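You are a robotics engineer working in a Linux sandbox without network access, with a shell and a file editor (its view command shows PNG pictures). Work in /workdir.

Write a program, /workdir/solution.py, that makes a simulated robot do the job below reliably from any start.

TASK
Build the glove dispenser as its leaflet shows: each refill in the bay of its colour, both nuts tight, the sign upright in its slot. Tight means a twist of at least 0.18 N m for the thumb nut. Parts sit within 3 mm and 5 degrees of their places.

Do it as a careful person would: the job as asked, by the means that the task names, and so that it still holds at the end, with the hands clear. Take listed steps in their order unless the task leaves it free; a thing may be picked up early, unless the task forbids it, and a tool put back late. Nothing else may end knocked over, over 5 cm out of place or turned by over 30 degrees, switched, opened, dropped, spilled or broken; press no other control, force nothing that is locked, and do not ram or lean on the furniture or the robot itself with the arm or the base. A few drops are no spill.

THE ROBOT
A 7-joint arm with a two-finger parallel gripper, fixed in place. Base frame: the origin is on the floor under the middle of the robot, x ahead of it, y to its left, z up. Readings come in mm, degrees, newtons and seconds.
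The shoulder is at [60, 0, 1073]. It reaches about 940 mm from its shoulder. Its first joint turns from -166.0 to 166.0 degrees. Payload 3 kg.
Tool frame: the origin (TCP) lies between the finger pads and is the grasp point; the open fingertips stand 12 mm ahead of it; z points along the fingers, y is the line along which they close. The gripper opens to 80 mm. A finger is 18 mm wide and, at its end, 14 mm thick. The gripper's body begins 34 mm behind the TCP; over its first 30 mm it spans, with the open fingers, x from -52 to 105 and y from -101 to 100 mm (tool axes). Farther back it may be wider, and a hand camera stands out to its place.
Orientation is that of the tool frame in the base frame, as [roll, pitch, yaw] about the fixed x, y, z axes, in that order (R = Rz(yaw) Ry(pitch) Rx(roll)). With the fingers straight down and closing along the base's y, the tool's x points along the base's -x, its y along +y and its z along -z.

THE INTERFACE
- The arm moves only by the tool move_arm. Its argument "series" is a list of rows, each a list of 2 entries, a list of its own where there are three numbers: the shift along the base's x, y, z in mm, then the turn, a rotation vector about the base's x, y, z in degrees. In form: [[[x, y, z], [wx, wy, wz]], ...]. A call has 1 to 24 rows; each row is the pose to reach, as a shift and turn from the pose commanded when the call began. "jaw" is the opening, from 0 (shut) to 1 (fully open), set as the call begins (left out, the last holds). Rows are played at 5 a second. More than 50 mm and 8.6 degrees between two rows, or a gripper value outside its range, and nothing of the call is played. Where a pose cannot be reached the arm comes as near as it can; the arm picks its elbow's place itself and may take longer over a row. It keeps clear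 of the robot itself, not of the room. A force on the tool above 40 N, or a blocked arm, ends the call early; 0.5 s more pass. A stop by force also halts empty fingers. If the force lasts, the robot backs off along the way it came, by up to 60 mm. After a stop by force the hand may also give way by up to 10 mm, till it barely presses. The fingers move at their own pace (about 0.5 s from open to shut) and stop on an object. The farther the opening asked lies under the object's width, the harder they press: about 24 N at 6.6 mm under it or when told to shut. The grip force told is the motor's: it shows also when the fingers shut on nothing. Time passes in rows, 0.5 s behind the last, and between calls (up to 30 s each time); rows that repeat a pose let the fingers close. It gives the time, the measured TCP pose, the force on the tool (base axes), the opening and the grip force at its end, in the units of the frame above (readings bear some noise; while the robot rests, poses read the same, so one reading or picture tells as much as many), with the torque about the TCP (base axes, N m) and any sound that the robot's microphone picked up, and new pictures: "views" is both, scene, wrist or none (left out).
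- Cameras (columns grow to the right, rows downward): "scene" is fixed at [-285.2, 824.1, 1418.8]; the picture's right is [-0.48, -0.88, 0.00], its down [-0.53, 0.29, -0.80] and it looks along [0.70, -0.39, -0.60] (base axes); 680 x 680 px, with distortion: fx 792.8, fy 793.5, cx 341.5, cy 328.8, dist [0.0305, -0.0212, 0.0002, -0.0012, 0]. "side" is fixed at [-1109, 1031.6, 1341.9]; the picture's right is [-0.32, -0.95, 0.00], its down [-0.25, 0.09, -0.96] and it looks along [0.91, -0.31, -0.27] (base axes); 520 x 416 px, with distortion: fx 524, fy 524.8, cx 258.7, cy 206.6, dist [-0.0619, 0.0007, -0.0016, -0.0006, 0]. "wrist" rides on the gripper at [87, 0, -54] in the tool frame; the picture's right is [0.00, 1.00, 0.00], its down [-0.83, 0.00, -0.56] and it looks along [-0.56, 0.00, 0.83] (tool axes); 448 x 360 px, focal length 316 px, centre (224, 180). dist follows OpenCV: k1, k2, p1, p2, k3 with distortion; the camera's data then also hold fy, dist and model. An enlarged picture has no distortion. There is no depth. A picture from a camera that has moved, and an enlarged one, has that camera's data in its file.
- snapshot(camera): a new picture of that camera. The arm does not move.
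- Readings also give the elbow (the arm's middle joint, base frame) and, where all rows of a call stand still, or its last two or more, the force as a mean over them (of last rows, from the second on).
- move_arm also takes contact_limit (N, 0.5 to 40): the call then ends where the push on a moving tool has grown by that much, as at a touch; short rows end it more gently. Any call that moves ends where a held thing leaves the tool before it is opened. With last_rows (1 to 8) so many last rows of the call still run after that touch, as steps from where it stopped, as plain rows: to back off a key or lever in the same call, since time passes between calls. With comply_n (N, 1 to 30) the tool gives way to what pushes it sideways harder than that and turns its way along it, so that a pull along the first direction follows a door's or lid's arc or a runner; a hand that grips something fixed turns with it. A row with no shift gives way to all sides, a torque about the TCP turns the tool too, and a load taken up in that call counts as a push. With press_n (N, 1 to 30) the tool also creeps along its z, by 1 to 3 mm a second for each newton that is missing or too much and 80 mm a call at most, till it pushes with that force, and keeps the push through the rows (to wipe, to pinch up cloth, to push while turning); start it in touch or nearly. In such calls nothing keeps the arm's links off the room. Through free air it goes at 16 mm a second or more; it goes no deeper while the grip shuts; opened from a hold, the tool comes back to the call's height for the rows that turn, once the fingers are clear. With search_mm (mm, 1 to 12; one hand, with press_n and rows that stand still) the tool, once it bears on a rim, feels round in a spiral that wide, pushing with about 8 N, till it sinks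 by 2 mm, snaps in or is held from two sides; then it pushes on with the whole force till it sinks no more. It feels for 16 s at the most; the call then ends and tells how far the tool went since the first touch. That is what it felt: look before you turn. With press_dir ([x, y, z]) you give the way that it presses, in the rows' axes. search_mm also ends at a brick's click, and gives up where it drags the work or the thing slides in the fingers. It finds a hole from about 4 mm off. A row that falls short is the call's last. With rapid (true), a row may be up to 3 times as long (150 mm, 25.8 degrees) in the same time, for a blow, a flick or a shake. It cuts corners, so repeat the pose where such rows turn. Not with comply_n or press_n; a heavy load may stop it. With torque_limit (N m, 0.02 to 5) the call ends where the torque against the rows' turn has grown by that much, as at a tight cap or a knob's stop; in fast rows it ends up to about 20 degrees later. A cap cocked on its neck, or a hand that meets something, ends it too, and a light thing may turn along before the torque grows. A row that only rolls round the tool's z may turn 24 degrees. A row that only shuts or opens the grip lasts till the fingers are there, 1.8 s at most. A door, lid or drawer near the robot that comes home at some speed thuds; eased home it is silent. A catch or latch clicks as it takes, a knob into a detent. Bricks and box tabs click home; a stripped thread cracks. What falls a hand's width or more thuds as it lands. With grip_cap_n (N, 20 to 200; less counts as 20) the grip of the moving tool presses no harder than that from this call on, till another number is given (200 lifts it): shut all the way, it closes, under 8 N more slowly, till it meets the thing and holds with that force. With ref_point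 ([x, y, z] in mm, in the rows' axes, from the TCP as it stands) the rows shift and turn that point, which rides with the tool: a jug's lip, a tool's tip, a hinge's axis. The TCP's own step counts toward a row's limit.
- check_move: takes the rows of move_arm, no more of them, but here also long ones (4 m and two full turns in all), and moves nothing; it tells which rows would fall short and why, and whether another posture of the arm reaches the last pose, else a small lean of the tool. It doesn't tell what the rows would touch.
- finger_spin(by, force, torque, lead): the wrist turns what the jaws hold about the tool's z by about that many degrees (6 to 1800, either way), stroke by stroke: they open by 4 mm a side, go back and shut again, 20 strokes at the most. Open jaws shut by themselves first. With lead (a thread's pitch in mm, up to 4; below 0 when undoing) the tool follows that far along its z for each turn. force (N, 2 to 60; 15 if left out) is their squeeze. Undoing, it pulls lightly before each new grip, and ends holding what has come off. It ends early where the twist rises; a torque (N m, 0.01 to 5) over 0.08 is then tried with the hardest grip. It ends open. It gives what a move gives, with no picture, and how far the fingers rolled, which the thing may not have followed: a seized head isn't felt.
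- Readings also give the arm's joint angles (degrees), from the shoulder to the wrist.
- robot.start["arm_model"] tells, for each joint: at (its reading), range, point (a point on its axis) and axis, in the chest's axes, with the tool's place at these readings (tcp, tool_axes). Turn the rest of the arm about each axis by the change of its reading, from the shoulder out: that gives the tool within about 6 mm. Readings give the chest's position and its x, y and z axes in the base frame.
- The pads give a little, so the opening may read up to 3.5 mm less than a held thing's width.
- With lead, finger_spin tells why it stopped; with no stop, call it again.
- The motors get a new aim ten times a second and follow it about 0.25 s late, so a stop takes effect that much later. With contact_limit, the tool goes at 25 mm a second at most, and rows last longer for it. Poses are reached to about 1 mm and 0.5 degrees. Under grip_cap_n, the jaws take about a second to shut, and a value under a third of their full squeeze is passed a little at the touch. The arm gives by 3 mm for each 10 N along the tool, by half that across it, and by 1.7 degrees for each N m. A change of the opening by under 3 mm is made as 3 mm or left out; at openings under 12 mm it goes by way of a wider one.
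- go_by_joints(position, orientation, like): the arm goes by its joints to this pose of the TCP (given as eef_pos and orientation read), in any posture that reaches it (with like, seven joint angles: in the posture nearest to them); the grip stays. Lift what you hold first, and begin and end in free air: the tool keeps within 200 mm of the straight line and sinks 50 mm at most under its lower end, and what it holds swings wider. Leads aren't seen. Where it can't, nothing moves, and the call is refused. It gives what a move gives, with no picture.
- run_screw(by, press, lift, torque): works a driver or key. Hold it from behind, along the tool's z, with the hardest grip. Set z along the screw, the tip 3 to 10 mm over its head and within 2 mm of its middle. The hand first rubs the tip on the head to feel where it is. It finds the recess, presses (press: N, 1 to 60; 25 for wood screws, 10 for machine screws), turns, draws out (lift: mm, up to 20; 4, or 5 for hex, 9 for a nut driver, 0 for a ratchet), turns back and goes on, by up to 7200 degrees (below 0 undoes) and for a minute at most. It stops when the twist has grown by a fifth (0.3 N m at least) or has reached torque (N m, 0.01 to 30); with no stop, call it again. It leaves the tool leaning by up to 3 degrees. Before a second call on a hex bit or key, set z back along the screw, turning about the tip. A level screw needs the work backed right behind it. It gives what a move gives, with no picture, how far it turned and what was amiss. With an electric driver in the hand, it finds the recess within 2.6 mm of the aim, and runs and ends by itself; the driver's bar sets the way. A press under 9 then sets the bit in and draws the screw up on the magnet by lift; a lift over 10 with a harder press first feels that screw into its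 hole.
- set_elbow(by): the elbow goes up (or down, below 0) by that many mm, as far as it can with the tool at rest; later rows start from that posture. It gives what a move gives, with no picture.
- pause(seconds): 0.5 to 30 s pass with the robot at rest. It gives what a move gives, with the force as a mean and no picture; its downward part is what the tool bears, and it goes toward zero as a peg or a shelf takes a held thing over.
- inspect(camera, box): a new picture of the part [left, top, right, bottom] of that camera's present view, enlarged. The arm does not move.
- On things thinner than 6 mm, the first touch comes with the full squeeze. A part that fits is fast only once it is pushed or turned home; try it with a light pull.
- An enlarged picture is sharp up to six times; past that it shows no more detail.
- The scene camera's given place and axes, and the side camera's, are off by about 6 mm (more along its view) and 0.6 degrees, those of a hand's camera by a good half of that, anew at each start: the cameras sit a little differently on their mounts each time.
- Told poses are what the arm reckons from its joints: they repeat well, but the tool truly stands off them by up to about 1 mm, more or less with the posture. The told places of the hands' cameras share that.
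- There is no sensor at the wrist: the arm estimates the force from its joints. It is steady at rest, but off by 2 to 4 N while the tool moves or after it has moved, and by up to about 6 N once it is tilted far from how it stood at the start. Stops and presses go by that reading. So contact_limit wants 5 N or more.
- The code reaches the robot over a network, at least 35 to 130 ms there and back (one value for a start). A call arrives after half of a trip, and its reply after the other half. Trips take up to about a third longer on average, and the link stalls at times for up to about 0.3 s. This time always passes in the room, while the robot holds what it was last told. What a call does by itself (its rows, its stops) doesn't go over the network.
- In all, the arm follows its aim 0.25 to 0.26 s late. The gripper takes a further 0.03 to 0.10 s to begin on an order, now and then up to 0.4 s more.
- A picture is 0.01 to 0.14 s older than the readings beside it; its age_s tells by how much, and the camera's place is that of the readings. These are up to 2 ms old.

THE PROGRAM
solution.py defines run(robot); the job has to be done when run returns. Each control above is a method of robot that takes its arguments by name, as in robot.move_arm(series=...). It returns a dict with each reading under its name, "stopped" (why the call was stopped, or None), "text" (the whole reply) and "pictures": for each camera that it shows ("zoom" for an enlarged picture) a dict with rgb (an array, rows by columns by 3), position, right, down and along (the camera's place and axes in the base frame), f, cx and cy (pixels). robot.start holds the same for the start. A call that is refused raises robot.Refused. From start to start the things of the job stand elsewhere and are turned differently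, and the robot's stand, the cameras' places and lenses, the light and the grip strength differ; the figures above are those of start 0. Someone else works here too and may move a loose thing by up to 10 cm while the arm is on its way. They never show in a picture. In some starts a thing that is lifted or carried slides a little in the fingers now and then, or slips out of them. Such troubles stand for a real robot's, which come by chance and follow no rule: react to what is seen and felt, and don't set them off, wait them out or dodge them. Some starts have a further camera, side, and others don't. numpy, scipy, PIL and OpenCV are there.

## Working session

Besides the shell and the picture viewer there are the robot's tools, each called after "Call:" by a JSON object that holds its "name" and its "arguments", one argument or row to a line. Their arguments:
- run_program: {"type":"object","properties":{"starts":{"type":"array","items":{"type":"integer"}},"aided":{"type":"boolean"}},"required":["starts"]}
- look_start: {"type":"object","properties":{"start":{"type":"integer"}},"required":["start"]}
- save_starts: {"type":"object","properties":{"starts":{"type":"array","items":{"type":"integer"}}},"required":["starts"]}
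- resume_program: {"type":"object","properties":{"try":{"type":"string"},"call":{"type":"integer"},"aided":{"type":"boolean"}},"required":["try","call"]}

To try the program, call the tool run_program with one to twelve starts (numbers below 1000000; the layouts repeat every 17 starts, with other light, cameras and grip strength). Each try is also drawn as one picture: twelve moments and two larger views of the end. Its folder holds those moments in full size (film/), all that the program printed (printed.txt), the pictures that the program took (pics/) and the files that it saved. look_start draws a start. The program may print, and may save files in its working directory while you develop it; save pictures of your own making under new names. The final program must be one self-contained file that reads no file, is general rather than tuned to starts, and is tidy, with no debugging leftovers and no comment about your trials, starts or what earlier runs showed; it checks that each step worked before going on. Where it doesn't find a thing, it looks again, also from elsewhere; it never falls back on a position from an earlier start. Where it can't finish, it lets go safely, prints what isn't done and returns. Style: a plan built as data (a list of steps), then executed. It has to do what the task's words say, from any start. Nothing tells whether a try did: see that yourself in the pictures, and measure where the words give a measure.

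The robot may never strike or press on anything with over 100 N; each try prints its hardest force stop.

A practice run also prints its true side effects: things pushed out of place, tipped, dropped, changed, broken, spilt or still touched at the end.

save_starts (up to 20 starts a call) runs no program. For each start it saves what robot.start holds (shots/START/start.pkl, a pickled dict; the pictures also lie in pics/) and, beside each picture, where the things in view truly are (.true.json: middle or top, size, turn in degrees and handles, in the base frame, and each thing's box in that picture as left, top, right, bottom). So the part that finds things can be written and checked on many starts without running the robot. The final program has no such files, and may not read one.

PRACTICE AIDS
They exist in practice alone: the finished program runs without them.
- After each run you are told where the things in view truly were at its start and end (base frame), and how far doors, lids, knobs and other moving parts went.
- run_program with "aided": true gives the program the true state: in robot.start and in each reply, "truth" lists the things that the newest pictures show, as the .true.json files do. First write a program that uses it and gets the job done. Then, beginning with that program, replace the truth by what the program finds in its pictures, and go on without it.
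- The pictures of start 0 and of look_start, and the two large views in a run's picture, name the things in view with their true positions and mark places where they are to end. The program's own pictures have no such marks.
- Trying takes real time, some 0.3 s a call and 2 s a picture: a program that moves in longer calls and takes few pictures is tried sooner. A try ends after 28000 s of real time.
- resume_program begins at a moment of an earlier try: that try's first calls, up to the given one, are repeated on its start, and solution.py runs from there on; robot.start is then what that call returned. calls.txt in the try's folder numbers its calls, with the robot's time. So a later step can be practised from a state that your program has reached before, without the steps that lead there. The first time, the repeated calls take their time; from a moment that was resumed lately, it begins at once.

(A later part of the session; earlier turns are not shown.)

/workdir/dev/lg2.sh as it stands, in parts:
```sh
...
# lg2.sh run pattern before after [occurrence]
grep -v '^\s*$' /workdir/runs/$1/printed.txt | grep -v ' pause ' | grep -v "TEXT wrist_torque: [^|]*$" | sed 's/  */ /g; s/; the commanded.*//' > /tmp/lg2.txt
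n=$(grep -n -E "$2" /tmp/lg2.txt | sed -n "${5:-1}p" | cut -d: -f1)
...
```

```bash
cd /workdir; sed -n 212,246p runs/036_start78/printed.txt | cut -c1-260
```

```text
  #156 t217 move_a 11 [[244.7, -246.7, -0.4], [0.0, 0.1, 70.1]]  -> [437.2, 514.8, 950.3] F[-0.2, 1.2, -0.7] g40.1/36.4 q[34, 24, 22, 106, -12, 52, -51] 
  #157 t218 pause   {'seconds': 0.5} -> [437.2, 514.8, 949.9] F[-0.2, 1.3, -0.1] g40.1/35.6 q[34, 24, 22, 106, -12, 52, -52] 
  #158 t219 pause   {'seconds': 0.5} -> [437.2, 514.8, 950.0] F[-0.1, 1.3, 0.0] g40.1/35.3 q[34, 24, 22, 106, -12, 52, -52] 
 FIT24 see_load x1 sup 0.90 col 1.00 seen 0.65 moved [ 1.02 -0.78 -0.22  0.45 -0.06 -0.07] at [436.07 514.98 919.2 ] yaw -156.87 pics [159, 160]
 FIT25 refit_base x1 sup 0.89 col 0.61 seen 0.47 moved [-0.33 -0.23  0.01 -0.04 -0.03  0.03] at [382.05 491.47 730.72] yaw -157.00 pics [159, 160]
  #161 t221 move_a 5 [[-1.3, 6.1, -129.5], [0.5, 0.3, -0.1]]  -> [435.6, 520.6, 820.0] F[0.0, -0.2, 0.1] g40.1/36.2 q[36, 38, 19, 106, -17, 39, -48] 
  #162 t223 pause   {'seconds': 0.5} -> [435.8, 520.5, 820.3] F[0.1, -0.3, 0.1] g40.1/35.8 q[36, 38, 19, 106, -17, 39, -48] 
  #163 t224 pause   {'seconds': 0.5} -> [435.8, 520.5, 820.2] F[0.0, -0.4, 0.1] g40.1/36.1 q[36, 38, 19, 106, -17, 39, -48] 
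 FIT26 see_load x1 sup 0.91 col 1.00 seen 0.65 moved [-0.01 -0.25 -0.16 -0.14 -0.15  0.05] at [434.36 521.19 789.25] yaw -157.31 pics [164, 165]
 FIT27 refit_base x1 sup 0.83 col 0.80 seen 0.31 moved [-0.33 -0.06  0.26 -0.04 -0.03 -0.03] at [382.33 491.65 730.98] yaw -157.03 pics [164, 165]
 FIT28 refine_base x1 sup 0.80 col 0.50 seen 0.07 moved [-0.06 -0.03 -0.06  0.   -0.   -0.  ] at [382.37 491.71 730.92] yaw -157.03 pics [165]
> insert
  #166 t226 move_a 2 [[3.2, -6.1, -2.4], [-0.0, -0.2, 0.3]]  -> [439.2, 514.8, 818.0] F[0.3, 0.2, 1.0] g40.1/36.0 q[36, 38, 19, 106, -18, 39, -49] 
  #167 t227 move_a 2 [[-0.0, -0.0, -5.2], [0.0, 0.0, 0.0]]  -> [439.3, 514.6, 812.8] F[-0.9, 0.3, 1.6] g40.1/35.6 q[36, 38, 18, 106, -18, 38, -48] 
  #168 t228 move_a 2 [[0.0, 0.0, 0.0], [-0.0, -0.1, -0.2]]  -> [439.3, 514.5, 812.8] F[-1.1, 0.3, 1.6] g40.1/36.5 q[36, 38, 18, 106, -18, 38, -48] 
  #169 t229 move_a 2 [[0.0, 0.0, 0.0], [-0.0, -0.1, -0.1]]  -> [439.1, 514.6, 812.7] F[0.1, -0.3, 1.3] g40.1/36.0 q[36, 38, 18, 106, -18, 38, -48] 
  #170 t230 move_a 5 [[-0.0, -0.0, -9.0], [0.0, 0.0, 0.0]] {'contact_limit': 10} -> [439.0, 514.6, 803.7] F[0.5, -0.3, 0.6] g40.1/35.8 q[37, 39, 18, 106, -18, 37, -47] 
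 OFF [-0.16 -0.18  5.92 -0.01  0.19 -0.18]
 OFF [-0.16 -0.18  5.92 -0.01  0.19 -0.18]
  #171 t232 move_a 6 [[-0.0, -0.0, -8.9], [0.0, 0.0, 0.0]] {'contact_limit': 10} -> [439.2, 515.4, 797.3] F[0.5, 0.8, 4.1] g40.1/36.4 q[38, 40, 16, 106, -18, 37, -48] 
  #172 t233 pause   {'seconds': 0.5} -> [439.2, 515.4, 797.3] F[0.4, 0.3, 5.3] g40.1/36.1 q[38, 40, 16, 106, -18, 37, -48] 
  #173 t234 pause   {'seconds': 0.5} -> [439.3, 515.5, 797.3] F[0.4, 1.1, 4.8] g40.1/35.4 q[38, 40, 16, 106, -18, 37, -48] 
 FIT29 see_load x1 sup 0.96 col 1.00 seen 0.58 moved [ 0.08 -0.34  0.78 -1.15  0.02  0.08] at [437.91 516.4  767.12] yaw -157.14 pics [174]
 OFF [-0.72 -1.12  0.29 -0.96  0.21 -0.1 ]
> let_go
  #175 t237 move_a 2 [[0.0, 0.0, 0.0], [0.0, 0.0, 0.0]] {'jaw': 0.49} -> [439.2, 515.4, 797.3] F[0.8, 0.6, 1.6] g40.1/21.1 q[38, 40, 16, 106, -18, 37, -48] 
  #176 t237 move_a 2 [[0.0, 0.0, 0.0], [0.0, 0.0, 0.0]] {'jaw': 0.55} -> [439.0, 515.2, 797.8] F[0.2, -1.1, 1.3] g48.0/0.1 q[38, 40, 16, 106, -18, 37, -48] stopped in row 2: the force on the tool passed its limit at 40 N (the readings are from after the stop);
     TEXT mean force: [-0.89, -0.9, 4.11] | wrist_torque: [0.17, 0.0, 0.11] | stops so far: 1, the hardest at 40 N | stopped in row 2: the force on the tool passed its limit at 40 N (the readings are from after the stop); the commanded pose is now the measured
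  #177 t238 move_a 2 [[0.0, 0.0, 0.0], [0.0, 0.0, 0.0]] {'jaw': 0.55} -> [439.1, 515.3, 797.7] F[0.2, -1.2, 1.0] g43.9/0.0 q[38, 40, 16, 106, -18, 37, -48] 
  #178 t240 move_a 5 [[0.0, 0.0, 40.0], [0.0, 0.0, 0.0]]  -> [438.7, 514.9, 837.5] F[1.1, -0.1, 0.4] g43.9/0.0 q[37, 35, 18, 107, -16, 40, -49] 
> check_seat blue refill
  #179 t241 move_a 3 [[0.0, 0.0, 54.6], [0.0, 0.0, 0.0]]  -> [438.8, 515.0, 892.1] F[0.4, -0.1, 0.5] g43.9/0.1 q[35, 30, 20, 107, -14, 46, -50] 
  #180 t242 move_a 3 [[8.4, -24.3, 60.6], [-7.6, -2.9, 0.1]] {'jaw': 1.0} -> [446.6, 491.2, 953.5] F[0.9, 0.7, 0.1] g79.9/0.0 q[36, 24, 19, 104, -17, 58, -49] 
  #181 t244 pause   {'seconds': 0.5} -> [446.7, 491.2, 953.3] F[1.0, 0.7, 0.0] g79.9/0.0 q[36, 24, 19, 104, -17, 58, -49] 
 FIT30 refit_base x9 sup 0.79 col 0.76 seen 0.73 moved [ 0.62  0.23 -0.56  0.02  0.    0.07] at [381.88 491.25 730.36] yaw -156.96 pics [182]
```

View /workdir/runs/036_start78/film.png

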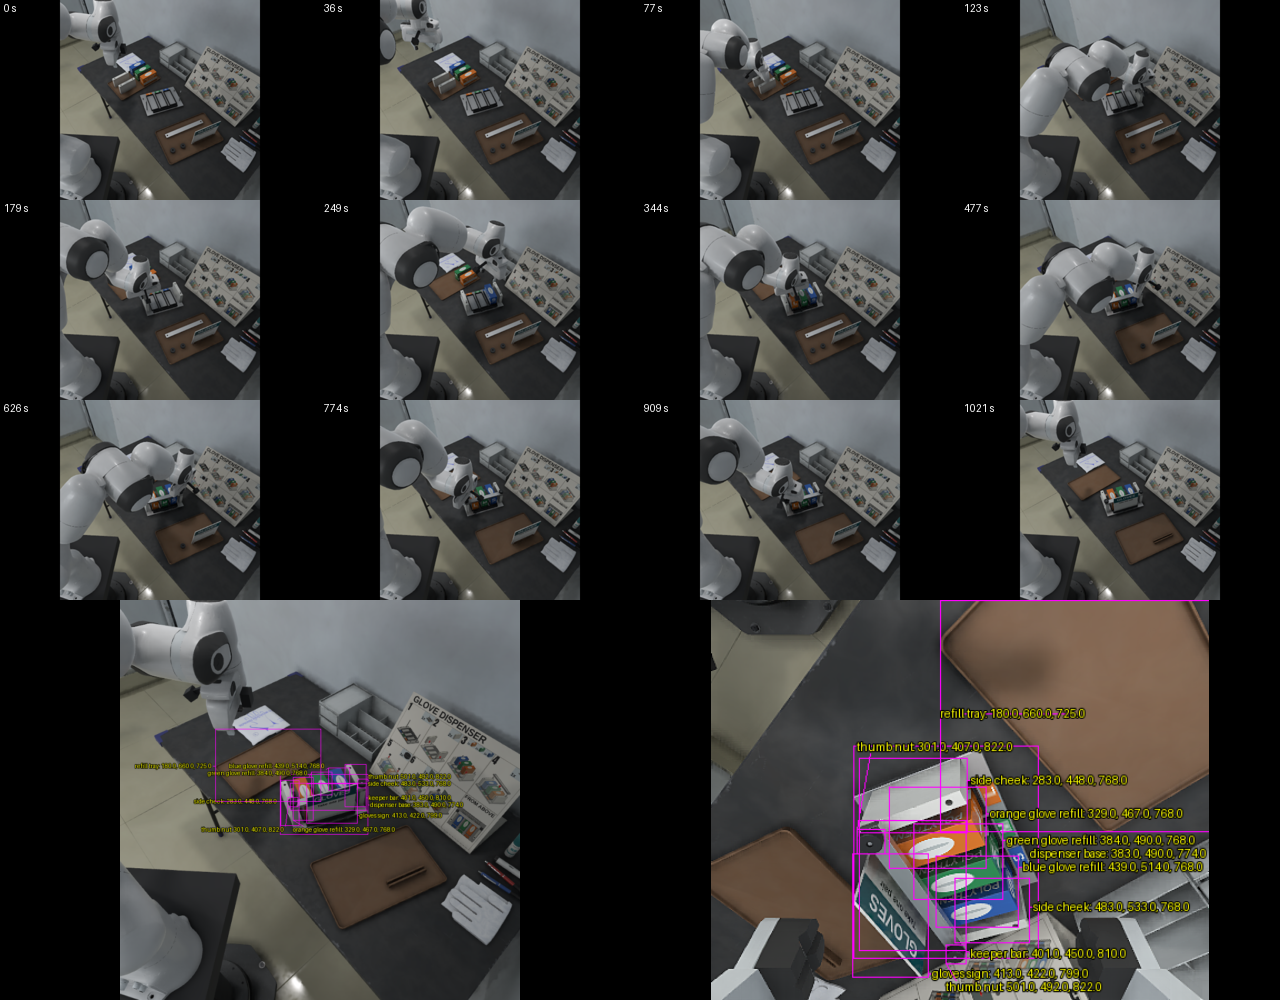

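```bash
cd /workdir; cat > dev/judge.py <<'EOF'
"""stdin: one line per try: start; base x y yaw; cheek x y; cheek; blue; green; orange; bar; sign; nut; nut"""
import sys,numpy as np
from scipy.optimize import least_squares
for l in sys.stdin:
    if not l.strip(): continue
    f=[np.array(t.split(),float) for t in l.split(';')]; s=int(f[0][0]); b=f[1]; P=np.array(f[2:])
    def loc(v):
        a=np.radians(v[2]); R=np.array([[np.cos(a),-np.sin(a)],[np.sin(a),np.cos(a)]]); return (P-v[:2])@R
    L=loc(b); T=np.array([[np.sign(L[0,0])*109,0],[np.sign(L[1,0])*109,0],*[[round(L[k,0]/60)*60,0] for k in (2,3,4)],[0,44],[0,74.5],[np.sign(L[7,0])*109,44],[np.sign(L[8,0])*109,44]])
    v=least_squares(lambda v:np.r_[(loc(v)-T)[[7,8]].ravel(),v[:2]-b[:2],(v[2]-b[2])],b).x
    E=loc(v)-T; e=np.linalg.norm(E,axis=1)
    print(s,'bays',T[2:5,0].astype(int),'cheeks',e[:2].round(1),'refills',e[2:5].round(1),'bar',e[5].round(1),'sign',E[6].round(1),'nuts',e[7:].round(1),'WORST',e.max().round(1))
EOF
python dev/judge.py <<'EOF'
66;498 462 25;399 417;597 507;444 436;499 462;553 487;480 502;467 530;579 547;380 456
67;553 374 -48;480 455;626 293;513 418;553 374;594 330;586 403;608 425;659 323;512 484
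68;434 475 -48;362 557;506 393;395 520;433 475;474 430;468 505;489 525;539 423;395 586
69;265 626 46;189 549;342 704;224 583;266 626;308 669;234 657;212 679;310 735;158 579
71;434 537 65;389 438;480 636;409 483;435 537;460 591;394 556;367 568;440 654;349 456
72;469 518 -137;549 592;388 444;514 559;470 518;425 477;499 486;520 464;419 412;579 560
73;495 513 -124;557 603;434 423;529 564;495 514;462 464;532 488;557 471;470 398;593 578
74;468 511 -48;540 430;396 594;429 557;469 512;509 467;502 541;524 561;574 459;429 622
75;520 491 41;439 420;604 562;476 452;522 491;567 530;492 525;472 547;575 595;409 453
76;477 437 29;382 383;572 490;425 408;477 438;529 466;456 476;441 502;550 529;360 422
77;338 371 73;370 475;306 266;320 314;337 371;356 428;296 383;267 392;328 488;264 279
78;383 490 -157;483 533;283 448;439 514;384 490;329 467;401 450;413 422;301 407;501 492
EOF
for d in runs/036_*; do echo "$(basename $d) grip $(grep -o 'g2[0-9.]*/[0-9.]*' $d/printed.txt | cut -d/ -f2 | sort -n | tail -1) stops: $(grep -c 'TEXT.*torque grew' $d/printed.txt) fast: $(grep 'stands_fast' $d/printed.txt | grep HEIGHT | awk '{print $3}' | tr '\n' ' ') heights: $(grep 'HEIGHT follow_nut' $d/printed.txt | awk '{printf "%.1f ",$3}') sign: $(grep 'SEAT sign' $d/printed.txt | tail -1)"; done
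```

```text
66 bays [-60   0  60] cheeks [0.8 0.1] refills [0.9 1.1 0.6] bar 0.6 sign [0.4 0.5] nuts [0.4 0.5] WORST 1.1
67 bays [-60   0  60] cheeks [0.7 0.5] refills [0.5 0.1 0.7] bar 0.7 sign [-0.7  0.6] nuts [0.1 0.1] WORST 0.9
68 bays [-60   0  60] cheeks [0.3 0.7] refills [0.8 1.1 0.3] bar 1.2 sign [-0.8 -0.4] nuts [0.3 0.3] WORST 1.2
69 bays [-60   0  60] cheeks [0.9 0.6] refills [0.6 0.7 0.8] bar 0.2 sign [0.6 0.6] nuts [0.1 0.3] WORST 0.9
71 bays [-60   0  60] cheeks [0.4 0.3] refills [0.8 0.7 0.6] bar 0.9 sign [ 0.3 -0.3] nuts [0.2 0.3] WORST 0.9
72 bays [-60   0  60] cheeks [0.3 1.1] refills [0.9 1.  0.4] bar 0.1 sign [-0.5 -0.1] nuts [0.2 0.1] WORST 1.1
73 bays [-60   0  60] cheeks [0.5 0.4] refills [1.6 1.1 1. ] bar 0.6 sign [-0.3  0.2] nuts [0.  0.2] WORST 1.6
74 bays [-60   0  60] cheeks [0.9 1.4] refills [1.1 1.  0.9] bar 0.9 sign [-0.3  0.1] nuts [0.2 0.3] WORST 1.4
75 bays [-60   0  60] cheeks [1.4 0.9] refills [1.2 1.6 1. ] bar 0.9 sign [-0.2 -0.3] nuts [0.4 0.2] WORST 1.6
76 bays [-60   0  60] cheeks [0.7 0.6] refills [0.7 0.9 0.5] bar 1.0 sign [ 0.7 -0.4] nuts [0.2 0.1] WORST 1.0
77 bays [-60   0  60] cheeks [0.1 0.5] refills [0.8 1.1 0.4] bar 0.6 sign [-0.5 -0.3] nuts [0.2 0.4] WORST 1.1
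78 bays [-60   0  60] cheeks [0.9 0.7] refills [0.6 0.5 0.9] bar 0.6 sign [-0.5 -0.4] nuts [0.6 0.2] WORST 0.9
036_start66 grip 27.7 stops: 6 fast: False True True  heights: 6.2 5.7 3.4 2.4 1.9 0.4 5.9 2.0 0.2  sign:  SEAT sign [-0.17 -0.26 -0.13 -0.36  0.19 -0.07]
036_start67 grip 25.7 stops: 2 fast: True True  heights: 6.7 2.4 0.5 6.6 2.6 0.5  sign:  SEAT sign [-0.23 -0.17  0.06  0.07  0.19  0.01]
036_start68 grip 41.8 stops: 4 fast: False True True  heights: 6.5 5.1 1.0 0.7 5.9 2.4 0.0  sign:  SEAT sign [-0.2  -0.16  0.28 -0.23  0.28  0.15]
036_start69 grip 29.0 stops: 3 fast: True False True  heights: 6.2 2.1 0.2 5.9 4.6 0.6 -0.2  sign:  SEAT sign [-0.26  0.04 -0.14 -0.22  0.22  0.07]
036_start71 grip 31.8 stops: 3 fast: False True True  heights: 6.0 4.8 0.8 0.1 6.5 2.5 0.7  sign:  SEAT sign [ 0.72 -0.12  0.01 -0.53 -0.79 -0.27]
036_start72 grip 31.9 stops: 4 fast: True False True  heights: 5.8 3.4 -0.1 5.8 4.5 0.5 -0.0  sign:  SEAT sign [-0.99  0.27 -0.57 -0.44  0.82  0.33]
036_start73 grip 33.9 stops: 2 fast: True False True  heights: 6.1 2.0 0.1 5.8 1.7 -0.4  sign:  SEAT sign [ 0.24  0.18  0.12 -0.18 -0.19 -0.02]
036_start74 grip 28.8 stops: 5 fast: True False False True  heights: 6.2 5.8 2.0 0.6 5.4 1.5 0.9 -0.2  sign:  SEAT sign [-0.26 -0.2   0.2  -0.12  0.56 -0.07]
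036_start75 grip 42.8 stops: 2 fast: False True False True  heights: 6.1 2.0 0.1 5.9 2.0 0.4  sign:  SEAT sign [-0.19  0.21  0.11  0.07  0.13  0.03]
036_start76 grip 24.7 stops: 10 fast: False False True False False True  heights: 6.0 5.4 1.3 1.0 0.1 6.3 6.1 5.8 5.1 1.6 0.6 0.0  sign:  SEAT sign [-0.23  0.06  0.12 -0.22  0.2  -0.04]
036_start77 grip 37.0 stops: 2 fast: True True  heights: 6.1 2.2 0.1 6.4 2.4 0.7  sign:  SEAT sign [ 0.17  0.05 -0.02 -0.14 -0.26  0.01]
036_start78 grip 36.9 stops: 2 fast: True True  heights: 6.3 2.2 0.5 6.6 2.5 0.6  sign:  SEAT sign [ 0.06 -0.08  0.12  0.27 -0.07  0.03]
```

```bash
cd /workdir; awk '/> tighten right/{f=1} f' runs/036_start76/printed.txt | awk '/> check_seat/{exit} 1' | grep -v "pause\|^ OFF" | sed 's/; the commanded.*//; s/ q\[.*\] / /' | cut -c1-200 | head -150; grep -h -i -o "sound[^|]*\|heard[^|]*" runs/036_*/printed.txt | sort | uniq -c
```

```text
> tighten right thumb nut
  #534 t784 move_a 2 [[0.0, 0.0, 0.0], [0.0, 0.0, 0.0]] {'jaw': 0.47} -> [549.9, 528.8, 838.2] F[0.9, -2.4, 1.2] g37.8/0.0 
  #535 t789 move_a 23 [[-0.0, -0.0, 0.0], [0.0, -0.0, 179.3]]  -> [550.0, 529.2, 835.9] F[1.0, 0.1, -2.0] g37.8/0.0 
  #536 t790 move_a 2 [[0.0, 0.0, 0.0], [0.0, 0.0, 8.1]]  -> [549.8, 529.3, 836.1] F[1.6, -0.8, -0.1] g37.8/0.1 
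> follow_nut thumb nut
 FIT87 see_loose x1 sup 0.97 col 1.00 seen 1.00 moved [-1.12  0.68  0.11 -0.1  -0.08 -0.  ] at [549.11 529.77 828.38] yaw 69.15 pics [538, 539]
  #540 t793 move_a 2 [[0.0, 0.0, 1.9], [0.2, -0.1, 0.0]]  -> [549.7, 529.2, 838.0] F[1.7, -1.0, -2.1] g37.8/0.1 
 HEIGHT follow_nut 6.314227387646497
> run_down thumb nut
  #541 t794 move_a 3 [[0.0, 0.0, 0.0], [0.0, -0.0, 8.6]]  -> [549.8, 529.1, 838.0] F[1.0, -1.3, -2.0] g37.8/0.1 
  #542 t795 move_a 2 [[0.0, 0.0, 0.0], [0.0, 0.0, 0.0]] {'jaw': 0.0} -> [549.7, 529.0, 838.0] F[0.8, -1.9, -1.7] g25.1/23.9 
  #543 t799 move_a 23 [[-0.0, -0.0, -0.5], [-0.0, -0.0, -180.0]] {'torque_limit': 0.27} -> [549.7, 528.8, 837.8] F[2.9, -1.4, -2.1] g25.3/24.2 stopped in row 11: the torque grew by the amount asked
     TEXT wrist_torque: [0.09, 0.28, 0.01] | stopped in row 11: the torque grew by the amount asked
  #544 t801 move_a 2 [[0.0, 0.0, 0.0], [0.0, 0.0, 0.0]] {'jaw': 0.47} -> [549.7, 528.8, 837.7] F[2.5, -1.4, -2.4] g38.3/0.1 
  #545 t804 move_a 12 [[0.0, 0.0, 0.0], [-0.0, -0.0, 83.1]]  -> [549.4, 529.1, 837.6] F[2.4, -2.0, -1.8] g38.3/0.2 
> follow_nut thumb nut
 FIT88 see_loose x1 sup 0.96 col 1.00 seen 1.00 moved [ 0.    0.27  0.12 -0.07  0.09  0.  ] at [548.86 529.86 828.2 ] yaw 69.15 pics [547, 548]
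  #549 t806 move_a 2 [[0.0, 0.0, -0.0], [0.2, -0.2, 0.0]]  -> [549.4, 529.1, 837.7] F[2.4, -2.0, -1.8] g38.3/0.0 
  #550 t807 move_a 2 [[0.0, 0.0, 0.0], [0.1, -0.1, 0.0]]  -> [549.4, 529.1, 837.7] F[2.4, -2.1, -1.7] g38.3/0.1 
  #551 t808 move_a 2 [[0.0, 0.0, 0.0], [0.1, -0.1, 0.0]]  -> [549.3, 529.0, 837.7] F[2.1, -0.7, -2.1] g38.3/0.1 
  #552 t809 move_a 2 [[0.0, 0.0, 0.0], [-0.2, -0.0, 0.0]]  -> [549.3, 529.0, 837.6] F[2.1, -0.7, -2.0] g38.3/0.0 
  #553 t810 move_a 2 [[0.0, 0.0, 0.0], [-0.2, -0.0, 0.0]]  -> [549.6, 529.0, 837.8] F[2.1, 0.5, -1.0] g38.3/0.1 
  #554 t811 move_a 2 [[0.0, 0.0, 0.0], [0.2, 0.2, 0.0]]  -> [549.7, 529.0, 837.7] F[1.1, 0.4, -0.4] g38.3/0.0 
  #555 t812 move_a 2 [[0.0, 0.0, 0.0], [0.1, -0.1, 0.0]]  -> [549.7, 529.0, 837.7] F[1.2, 0.4, -0.4] g38.3/0.1 
 HEIGHT follow_nut 6.134581055805484
> run_down thumb nut
  #556 t814 move_a 2 [[0.0, 0.0, 0.0], [0.0, 0.0, 0.0]] {'jaw': 0.0} -> [549.3, 529.0, 837.6] F[-0.1, -0.3, -0.7] g24.6/24.3 
  #557 t818 move_a 23 [[-0.0, -0.0, -0.5], [-0.0, -0.0, -180.0]] {'torque_limit': 0.27} -> [549.9, 529.2, 837.4] F[2.6, -0.1, -0.9] g24.6/24.0 stopped in row 15: the torque grew by the amount asked
     TEXT wrist_torque: [0.03, 0.42, 0.1] | stopped in row 15: the torque grew by the amount asked
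  #558 t819 move_a 2 [[0.0, 0.0, 0.0], [0.0, 0.0, 0.0]] {'jaw': 0.47} -> [550.0, 529.2, 837.4] F[2.5, -0.4, -0.8] g37.6/0.0 
  #559 t823 move_a 15 [[-0.0, 0.0, 0.0], [-0.0, 0.0, 114.7]]  -> [549.8, 529.3, 837.6] F[3.3, -2.2, -0.4] g37.6/0.1 
> follow_nut thumb nut
 FIT89 see_loose x1 sup 0.96 col 1.00 seen 1.00 moved [ 0.17 -0.28 -0.01 -0.09  0.02  0.  ] at [549.19 529.93 827.89] yaw 69.15 pics [561, 562]
  #563 t825 move_a 2 [[0.0, 0.0, -0.3], [0.1, 0.3, -0.0]]  -> [549.9, 529.3, 837.6] F[2.6, -1.4, 0.0] g37.6/0.0 
 HEIGHT follow_nut 5.82195133429957
> run_down thumb nut
  #564 t826 move_a 2 [[0.0, 0.0, 0.0], [-0.0, -0.0, 4.5]]  -> [549.7, 529.4, 837.0] F[2.8, -1.4, 0.1] g37.6/0.0 
  #565 t828 move_a 2 [[0.0, 0.0, 0.0], [0.0, 0.0, 0.0]] {'jaw': 0.0} -> [549.8, 529.0, 837.0] F[2.7, -3.1, -0.1] g24.6/24.0 
  #566 t833 move_a 23 [[-0.0, -0.0, -0.5], [-0.0, -0.0, -180.0]] {'torque_limit': 0.27} -> [549.6, 529.0, 836.5] F[1.6, -0.2, -0.7] g24.6/24.0 
  #567 t834 move_a 2 [[0.0, 0.0, 0.0], [0.0, 0.0, 0.0]] {'jaw': 0.47} -> [549.6, 529.0, 836.5] F[1.5, 0.0, -1.0] g37.6/0.1 
  #568 t840 move_a 22 [[0.0, 0.0, 0.0], [-0.0, 0.0, 171.6]]  -> [549.6, 529.3, 836.6] F[1.9, -0.2, -1.2] g37.6/0.0 
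  #569 t841 move_a 2 [[0.0, 0.0, 0.0], [0.0, 0.0, 0.0]] {'jaw': 0.0} -> [550.0, 528.9, 836.7] F[2.0, -1.6, -1.2] g25.1/23.5 
  #570 t843 move_a 23 [[-0.0, -0.0, -0.5], [-0.0, -0.0, -180.0]] {'torque_limit': 0.27} -> [549.8, 528.7, 836.6] F[1.8, -2.1, -0.8] g25.1/23.5 stopped in row 7: the torque grew by the amount asked
     TEXT wrist_torque: [0.1, 0.29, 0.24] | stopped in row 7: the torque grew by the amount asked
  #571 t844 move_a 2 [[0.0, 0.0, 0.0], [0.0, 0.0, 0.0]] {'jaw': 0.47} -> [549.8, 528.7, 836.6] F[2.2, -2.0, -0.9] g38.1/0.1 
  #572 t847 move_a 8 [[0.0, 0.0, 0.0], [0.0, -0.0, 54.6]]  -> [550.0, 528.7, 836.3] F[1.7, 0.2, 0.1] g38.1/0.0 
> follow_nut thumb nut
 FIT90 see_loose x1 sup 0.96 col 1.00 seen 1.00 moved [-0.04  0.03  0.31  0.01 -0.13 -0.  ] at [549.14 529.9  827.2 ] yaw 69.15 pics [574, 575]
  #576 t849 move_a 2 [[0.0, 0.0, 0.3], [-0.2, -0.1, -0.0]]  -> [549.8, 528.8, 836.3] F[1.7, 0.2, 0.1] g38.1/0.0 
 HEIGHT follow_nut 5.130878816137397
> run_down thumb nut
  #577 t851 move_a 2 [[0.0, 0.0, 0.0], [0.0, 0.0, 0.0]] {'jaw': 0.0} -> [549.8, 528.9, 836.4] F[2.2, 0.3, 0.2] g25.3/23.9 
  #578 t856 move_a 23 [[-0.0, -0.0, -0.5], [-0.0, -0.0, -180.0]] {'torque_limit': 0.27} -> [549.6, 529.2, 835.7] F[2.4, -3.0, -1.7] g25.3/23.4 
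  #579 t857 move_a 2 [[0.0, 0.0, 0.0], [0.0, 0.0, 0.0]] {'jaw': 0.47} -> [549.6, 529.2, 836.8] F[2.5, -3.1, -0.9] g38.3/0.1 
  #580 t862 move_a 23 [[0.0, 0.0, 0.0], [0.0, 0.0, 173.1]]  -> [549.7, 528.9, 836.8] F[1.2, -1.2, -1.9] g38.3/0.0 
  #581 t864 move_a 2 [[0.0, 0.0, 0.0], [0.0, 0.0, 0.0]] {'jaw': 0.0} -> [549.7, 529.1, 836.8] F[1.4, -0.5, -1.4] g25.1/23.5 
  #582 t871 move_a 23 [[-0.0, -0.0, -0.5], [-0.0, -0.0, -180.0]] {'torque_limit': 0.27} -> [549.9, 528.7, 836.1] F[1.3, -0.2, -1.8] g25.1/24.1 
  #583 t872 move_a 2 [[0.0, 0.0, 0.0], [0.0, 0.0, 0.0]] {'jaw': 0.47} -> [549.9, 528.7, 836.1] F[1.0, -0.2, -1.8] g38.1/0.1 
  #584 t877 move_a 23 [[0.0, 0.0, 0.0], [0.0, -0.0, 179.3]]  -> [550.3, 528.3, 836.1] F[1.4, -2.6, -2.4] g38.1/0.1 
  #585 t878 move_a 2 [[0.0, 0.0, 0.0], [0.0, 0.0, 0.0]] {'jaw': 0.0} -> [550.2, 528.5, 836.0] F[1.8, -1.9, -2.6] g25.1/23.9 
  #586 t884 move_a 23 [[-0.0, -0.0, -0.5], [-0.0, -0.0, -180.0]] {'torque_limit': 0.27} -> [549.4, 528.8, 835.3] F[2.8, 1.3, -0.5] g24.9/23.6 
  #587 t885 move_a 2 [[0.0, 0.0, 0.0], [0.0, 0.0, 0.0]] {'jaw': 0.47} -> [549.4, 528.8, 835.3] F[2.8, 0.7, -0.6] g37.8/0.0 
  #588 t890 move_a 23 [[0.0, 0.0, 0.0], [-0.0, 0.0, 180.1]]  -> [549.7, 528.9, 835.3] F[-1.3, 0.3, -0.6] g37.8/0.0 
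  #589 t892 move_a 2 [[0.0, 0.0, 0.0], [0.0, 0.0, 0.0]] {'jaw': 0.0} -> [549.9, 528.7, 835.3] F[-0.5, 0.2, -1.1] g24.9/24.1 
  #590 t897 move_a 23 [[-0.0, -0.0, -0.5], [-0.0, -0.0, -180.0]] {'torque_limit': 0.27} -> [549.6, 528.7, 834.8] F[1.8, -1.9, -0.8] g24.9/24.0 
  #591 t899 move_a 2 [[0.0, 0.0, 0.0], [0.0, 0.0, 0.0]] {'jaw': 0.47} -> [549.6, 528.7, 834.8] F[1.8, -1.9, -0.9] g37.8/0.0 
  #592 t904 move_a 23 [[0.0, 0.0, 0.0], [0.0, 0.0, 179.9]]  -> [550.1, 528.7, 834.4] F[1.3, -0.2, 0.0] g37.8/0.1 
  #593 t905 move_a 2 [[0.0, 0.0, 0.0], [0.0, 0.0, 0.0]] {'jaw': 0.0} -> [550.0, 528.6, 834.4] F[1.3, -0.8, 0.2] g24.9/23.2 
  #594 t912 move_a 23 [[-0.0, -0.0, -0.5], [-0.0, -0.0, -180.0]] {'torque_limit': 0.27} -> [549.3, 528.9, 834.0] F[2.6, 0.3, 0.3] g24.6/23.7 
  #595 t913 move_a 2 [[0.0, 0.0, 0.0], [0.0, 0.0, 0.0]] {'jaw': 0.47} -> [549.4, 528.9, 834.0] F[2.0, -1.2, 0.3] g37.6/0.1 
  #596 t918 move_a 23 [[0.0, 0.0, 0.0], [-0.0, -0.0, 180.1]]  -> [550.2, 528.4, 834.4] F[2.4, -0.7, -1.5] g37.6/0.1 
  #597 t919 move_a 2 [[0.0, 0.0, 0.0], [0.0, 0.0, 0.0]] {'jaw': 0.0} -> [550.2, 528.7, 834.4] F[2.7, -1.4, -0.6] g24.6/24.3 
  #598 t925 move_a 23 [[-0.0, -0.0, -0.5], [-0.0, -0.0, -180.0]] {'torque_limit': 0.27} -> [550.0, 528.7, 833.9] F[0.4, -2.0, 2.2] g24.6/24.5 
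  #599 t926 move_a 2 [[0.0, 0.0, 0.0], [0.0, 0.0, 0.0]] {'jaw': 0.47} -> [549.9, 528.7, 833.9] F[0.2, -1.3, 2.0] g37.6/0.1 
  #600 t932 move_a 23 [[0.0, 0.0, 0.0], [0.0, -0.0, 180.4]]  -> [549.6, 528.9, 834.0] F[2.3, -0.6, -1.2] g37.6/0.0 
  #601 t933 move_a 2 [[0.0, 0.0, 0.0], [0.0, 0.0, 0.0]] {'jaw': 0.0} -> [549.6, 528.7, 834.0] F[2.4, -1.6, -0.7] g24.6/24.0 
  #602 t939 move_a 23 [[-0.0, -0.0, -0.5], [-0.0, -0.0, -180.0]] {'torque_limit': 0.27} -> [550.5, 528.6, 833.4] F[5.2, -3.5, -1.6] g24.6/23.9 
  #603 t940 move_a 2 [[0.0, 0.0, 0.0], [0.0, 0.0, 0.0]] {'jaw': 0.47} -> [549.8, 528.6, 833.4] F[1.5, -0.8, -0.7] g37.6/0.2 
  #604 t945 move_a 23 [[0.0, 0.0, 0.0], [-0.0, 0.0, 180.3]]  -> [549.9, 529.4, 833.7] F[2.1, -1.4, -1.4] g37.6/0.0 
  #605 t946 move_a 2 [[0.0, 0.0, 0.0], [0.0, 0.0, 0.0]] {'jaw': 0.0} -> [549.9, 528.9, 833.6] F[1.9, -1.0, -1.3] g24.6/24.1 
  #606 t948 move_a 23 [[-0.0, -0.0, -0.5], [-0.0, -0.0, -180.0]] {'torque_limit': 0.27} -> [550.1, 529.1, 833.5] F[3.3, -3.5, 0.2] g24.6/23.3 stopped in row 6: the torque grew by the amount asked
     TEXT wrist_torque: [0.31, 0.38, -0.02] | stopped in row 6: the torque grew by the amount asked
  #607 t950 move_a 2 [[0.0, 0.0, 0.0], [0.0, 0.0, 0.0]] {'jaw': 0.47} -> [550.0, 529.1, 833.5] F[3.0, -3.1, -0.2] g37.6/0.0 
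  #608 t952 move_a 8 [[0.0, 0.0, 0.0], [-0.0, -0.0, 49.9]]  -> [550.1, 529.0, 833.6] F[1.0, -0.3, -1.4] g37.6/0.0 
> follow_nut thumb nut
 FIT91 see_loose x1 sup 0.93 col 1.00 seen 1.00 moved [-0.17 -0.4  -0.77  0.02  0.11  0.  ] at [549.45 529.6  823.63] yaw 69.15 pics [610, 611]
  #612 t955 move_a 2 [[0.0, 0.0, -0.5], [0.2, 0.1, -0.0]]  -> [550.1, 529.0, 833.6] F[1.0, -0.4, -1.3] g37.6/0.0 
 HEIGHT follow_nut 1.562977964148331
> stands_fast
  #613 t956 move_a 2 [[0.0, 0.0, 0.0], [0.0, 0.0, 0.0]] {'jaw': 0.0} -> [550.0, 528.8, 833.2] F[0.3, -1.3, -0.3] g25.1/24.3 
  #614 t958 move_a 9 [[0.0, 0.0, 0.0], [-0.0, 0.0, -55.0]]  -> [550.1, 528.9, 833.0] F[2.0, -2.6, -1.4] g25.1/24.2 
  #615 t959 move_a 2 [[0.0, 0.0, 0.0], [0.0, -0.0, -7.0]]  -> [550.1, 528.9, 833.0] F[0.8, -0.8, -3.2] g25.1/24.2 
  #616 t960 move_a 2 [[0.0, 0.0, 0.0], [-0.0, 0.0, -7.0]]  -> [550.1, 528.9, 833.0] F[0.8, -1.7, -0.8] g25.1/23.8 
  #617 t961 move_a 2 [[0.0, 0.0, 0.0], [-0.0, 0.0, -7.0]]  -> [550.2, 528.9, 833.0] F[0.4, -2.4, 0.0] g25.1/24.1 
  #618 t962 move_a 2 [[0.0, 0.0, 0.0], [-0.0, 0.0, -7.0]]  -> [550.2, 528.9, 832.9] F[1.2, -2.3, 0.4] g25.1/24.3 
  #619 t964 move_a 2 [[0.0, 0.0, 0.0], [-0.0, -0.0, -7.0]]  -> [550.2, 528.9, 832.9] F[0.1, -1.7, -1.2] g25.1/23.7 
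  #620 t964 move_a 2 [[0.0, 0.0, 0.0], [-0.0, 0.0, -7.0]]  -> [550.2, 528.9, 832.9] F[2.6, 0.0, 0.6] g25.1/23.9 
  #621 t966 move_a 2 [[0.0, 0.0, 0.0], [0.0, 0.0, -7.0]]  -> [550.2, 528.9, 832.9] F[3.1, -0.7, -1.1] g25.1/24.1 
  #622 t967 move_a 2 [[0.0, 0.0, 0.0], [0.0, 0.0, 0.0]] {'jaw': 0.47} -> [550.2, 528.9, 832.9] F[3.3, -0.5, -1.1] g38.1/0.0 
 HEIGHT stands_fast False
> run_down thumb nut
  #623 t970 move_a 14 [[0.0, 0.0, 0.0], [0.0, 0.0, 101.0]]  -> [550.5, 528.9, 832.8] F[2.0, -0.2, 0.4] g38.1/0.0 
  #624 t971 move_a 2 [[0.0, 0.0, 0.0], [0.0, 0.0, 0.0]] {'jaw': 0.0} -> [550.1, 528.8, 832.7] F[1.5, -0.6, 0.4] g24.6/24.3 
  #625 t978 move_a 23 [[-0.0, -0.0, -0.5], [-0.0, -0.0, -180.0]] {'torque_limit': 0.27} -> [550.0, 528.8, 832.2] F[0.2, -0.4, -2.4] g24.6/23.9 
  #626 t979 move_a 2 [[0.0, 0.0, 0.0], [0.0, 0.0, 0.0]] {'jaw': 0.47} -> [550.0, 528.8, 832.2] F[0.0, -0.4, -2.4] g37.6/0.2 
  #627 t984 move_a 23 [[0.0, 0.0, 0.0], [0.0, -0.0, 175.7]]  -> [549.8, 528.7, 832.4] F[2.1, -1.1, 0.8] g37.6/0.0 
  #628 t985 move_a 2 [[0.0, 0.0, 0.0], [0.0, 0.0, 0.0]] {'jaw': 0.0} -> [549.9, 528.8, 832.5] F[1.6, -1.5, 1.5] g24.6/23.9 
  #629 t987 move_a 23 [[-0.0, -0.0, -0.5], [-0.0, -0.0, -180.0]] {'torque_limit': 0.27} -> [549.9, 528.9, 832.4] F[3.4, -0.7, -0.9] g24.6/24.2 stopped in row 4: the torque grew by the amount asked
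     TEXT wrist_torque: [-0.07, 0.63, 0.08] | stopped in row 4: the torque grew by the amount asked
  #630 t988 move_a 2 [[0.0, 0.0, 0.0], [0.0, 0.0, 0.0]] {'jaw': 0.47} -> [549.9, 528.9, 832.4] F[2.3, -0.8, -1.0] g37.6/0.1 
  #631 t990 move_a 6 [[0.0, 0.0, 0.0], [0.0, 0.0, 34.5]]  -> [550.2, 528.9, 832.9] F[0.7, -0.5, 0.0] g37.6/0.0 
> follow_nut thumb nut
 FIT92 see_loose x1 sup 0.91 col 1.00 seen 1.00 moved [ 0.05  0.16 -0.45  0.13 -0.    0.  ] at [549.33 529.7  822.68] yaw 69.15 pics [633, 634]
  #635 t992 move_a 2 [[0.0, 0.0, -0.7], [-0.1, 0.0, -0.0]]  -> [550.1, 529.1, 831.9] F[0.3, -1.2, 0.1] g37.6/0.1 
 HEIGHT follow_nut 0.6110793617604031
> stands_fast
  #636 t994 move_a 2 [[0.0, 0.0, 0.0], [0.0, 0.0, 0.0]] {'jaw': 0.0} -> [550.2, 528.9, 832.0] F[0.1, -1.8, -0.2] g24.6/23.9 
  #637 t996 move_a 9 [[0.0, -0.0, 0.0], [-0.0, 0.0, -55.0]]  -> [550.1, 528.7, 831.8] F[-0.6, -2.6, 1.0] g24.6/23.8 
  #638 t997 move_a 2 [[0.0, 0.0, 0.0], [0.0, 0.0, -7.0]]  -> [550.1, 528.7, 831.8] F[3.3, -0.1, 0.0] g24.6/23.8 
  #639 t998 move_a 2 [[0.0, 0.0, 0.0], [0.0, -0.0, -7.0]]  -> [550.0, 528.7, 831.8] F[0.6, -2.6, -0.2] g24.6/23.9 
  #640 t999 move_a 2 [[0.0, 0.0, 0.0], [0.0, 0.0, -7.0]]  -> [550.0, 528.7, 831.8] F[0.3, -2.3, 0.7] g24.6/23.7 
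  #641 t1000 move_a 2 [[0.0, 0.0, 0.0], [0.0, 0.0, -7.0]]  -> [550.0, 528.7, 831.7] F[1.3, -1.8, 0.8] g24.6/24.1 
  #642 t1001 move_a 2 [[0.0, 0.0, 0.0], [0.0, 0.0, -7.0]]  -> [550.0, 528.7, 831.7] F[1.6, -3.0, -0.7] g24.6/23.7 
  #643 t1002 move_a 2 [[0.0, 0.0, 0.0], [-0.0, -0.0, -7.0]]  -> [549.9, 528.7, 831.7] F[2.8, -1.4, 0.8] g24.6/23.9 
  #644 t1003 move_a 2 [[0.0, 0.0, 0.0], [0.0, 0.0, -7.0]]  -> [549.9, 528.7, 831.7] F[2.7, -1.8, 1.0] g24.6/24.1 
  #645 t1005 move_a 2 [[0.0, 0.0, 0.0], [0.0, 0.0, 0.0]] {'jaw': 0.47} -> [549.9, 528.7, 831.7] F[2.0, -2.0, 1.5] g37.6/0.1 
 HEIGHT stands_fast False
> run_down thumb nut
  #646 t1008 move_a 14 [[0.0, 0.0, 0.0], [0.0, 0.0, 100.9]]  -> [549.6, 529.2, 832.1] F[1.4, -0.1, -1.8] g37.6/0.1 
  #647 t1009 move_a 2 [[0.0, 0.0, 0.0], [0.0, 0.0, 0.0]] {'jaw': 0.0} -> [549.6, 529.0, 832.1] F[1.3, -1.1, -1.0] g25.3/24.2 
  #648 t1011 move_a 23 [[-0.0, -0.0, -0.5], [-0.0, -0.0, -180.0]] {'torque_limit': 0.27} -> [549.6, 529.2, 832.0] F[0.0, -0.2, -0.9] g25.3/24.1 stopped in row 4: the torque grew by the amount asked
     TEXT wrist_torque: [0.16, -0.04, -0.08] | stopped in row 4: the torque grew by the amount asked
  #649 t1012 move_a 2 [[0.0, 0.0, 0.0], [0.0, 0.0, 0.0]] {'jaw': 0.47} -> [549.6, 529.2, 832.0] F[0.5, -0.5, -1.0] g38.3/0.1 
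  #650 t1014 move_a 5 [[0.0, 0.0, 0.0], [-0.0, -0.0, 26.8]]  -> [549.8, 528.8, 831.7] F[1.1, -1.4, 0.7] g38.3/0.1 
> follow_nut thumb nut
 FIT93 see_loose x1 sup 0.89 col 1.00 seen 1.00 moved [ 0.01  0.15 -0.86  0.01 -0.01 -0.  ] at [549.19 529.75 822.11] yaw 69.15 pics [652, 653]
  #654 t1016 move_a 2 [[0.0, 0.0, -0.2], [0.1, 0.1, -0.0]]  -> [549.8, 528.8, 831.7] F[1.0, -1.4, 0.7] g38.3/0.0 
 HEIGHT follow_nut 0.04771643593119279
> stands_fast
  #655 t1018 move_a 2 [[0.0, 0.0, 0.0], [0.0, 0.0, 0.0]] {'jaw': 0.0} -> [549.8, 528.9, 831.7] F[0.6, -1.7, 1.0] g25.1/23.8 
  #656 t1020 move_a 9 [[0.0, -0.0, 0.0], [0.0, 0.0, -55.0]]  -> [550.1, 529.2, 831.6] F[2.6, 0.5, 0.7] g24.6/23.9 
  #657 t1021 move_a 2 [[0.0, 0.0, 0.0], [0.0, -0.0, -7.0]]  -> [550.1, 529.3, 831.6] F[3.0, -0.1, -0.5] g24.9/23.9 
  #658 t1022 move_a 2 [[0.0, 0.0, 0.0], [0.0, -0.0, -7.0]]  -> [550.2, 529.2, 831.5] F[3.4, 0.6, -0.5] g25.3/24.1 
  #659 t1023 move_a 2 [[0.0, 0.0, 0.0], [0.0, 0.0, -7.0]]  -> [550.3, 529.1, 831.5] F[1.7, -1.4, -1.6] g25.3/24.3 
  #660 t1024 move_a 2 [[0.0, 0.0, 0.0], [-0.0, 0.0, -7.0]]  -> [550.3, 528.9, 831.5] F[2.2, -0.1, 1.5] g24.9/24.0 
  #661 t1025 move_a 2 [[0.0, 0.0, 0.0], [-0.0, 0.0, -7.0]]  -> [550.1, 529.6, 831.5] F[2.7, 0.7, -1.0] g24.6/24.2 
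  #662 t1026 move_a 2 [[0.0, 0.0, 0.0], [-0.0, -0.0, -7.0]]  -> [550.1, 528.6, 831.5] F[1.7, -4.3, -0.9] g25.1/23.9 
  #663 t1027 move_a 2 [[0.0, 0.0, 0.0], [0.0, -0.0, -7.0]]  -> [550.1, 528.8, 831.5] F[2.7, 0.0, -2.8] g25.3/24.2 
  #664 t1028 move_a 2 [[0.0, 0.0, 0.0], [0.0, 0.0, 0.0]] {'jaw': 0.47} -> [550.2, 528.8, 831.6] F[2.4, -0.7, -2.9] g38.3/0.1 
 HEIGHT stands_fast True
      1 heard: thud 
```

```bash
cd /workdir; head -c 1500 dev/tq2.py; echo; grep -n "torque" runs/036_start76/calls.txt | tail -3 | cut -c1-400; tail -3 runs/036_start76/calls.txt | cut -c1-300
```

```text
import numpy as np
from scipy.spatial.transform import Rotation
def run(robot):
    def head(r):
        R = Rotation.from_euler("xyz", r["orientation"], degrees=True).as_matrix(); return round(np.degrees(np.arctan2(R[1,0],R[0,0])),1)
    def nut():
        r = robot.snapshot(camera="wrist")
        ts = [t for t in r["truth"] if "nut" in t["name"]]
        return min(ts, key=lambda t: np.linalg.norm(np.array(t["centre"][:2]) - [539, 432]))["yaw"]
    def roll(a, step=20, **kw):
        n = int(np.ceil(abs(a)/step)); 
        return robot.move_arm(series=[[[0,0,0],[0,0,a*(k+1)/n]] for k in range(n)], **kw)
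    def jaw(g): return robot.move_arm(series=[[[0,0,0],[0,0,0]]]*3, jaw=g/80)
    def to(q):
        r = jaw(38); return roll(r["joint angles"][6] - q)
    to(-100); jaw(0); roll(160); to(-100); 
    print("loose", nut())
    for lim in (0.05, 0.1, 0.14, 0.18, 0.22, 0.26, 0.3, 0.35, 0.4, 0.5):
        to(-60); a = jaw(0); r = roll(-96, 4, torque_limit=lim)
        print(lim, "turned", round((head(r)-head(a)+180)%360-180,1), "nut", nut(), r["stopped"], r["wrist_torque"][2], a["wrist_torque"][2], r["finger_gap"])
    for rep in range(2):
        to(-60); a = jaw(0 if rep == 0 else 38); v = [roll(-5) for _ in range(24)]
        z = np.array([r["wrist_torque"][2] for r in v]); print("steps", rep, z.mean().round(3), z.tolist(), [r["finger_gap"] for r in v], nut())

722 1114.0 s pause
723 1114.1 s snapshot
724 1119.0 s move_arm
```

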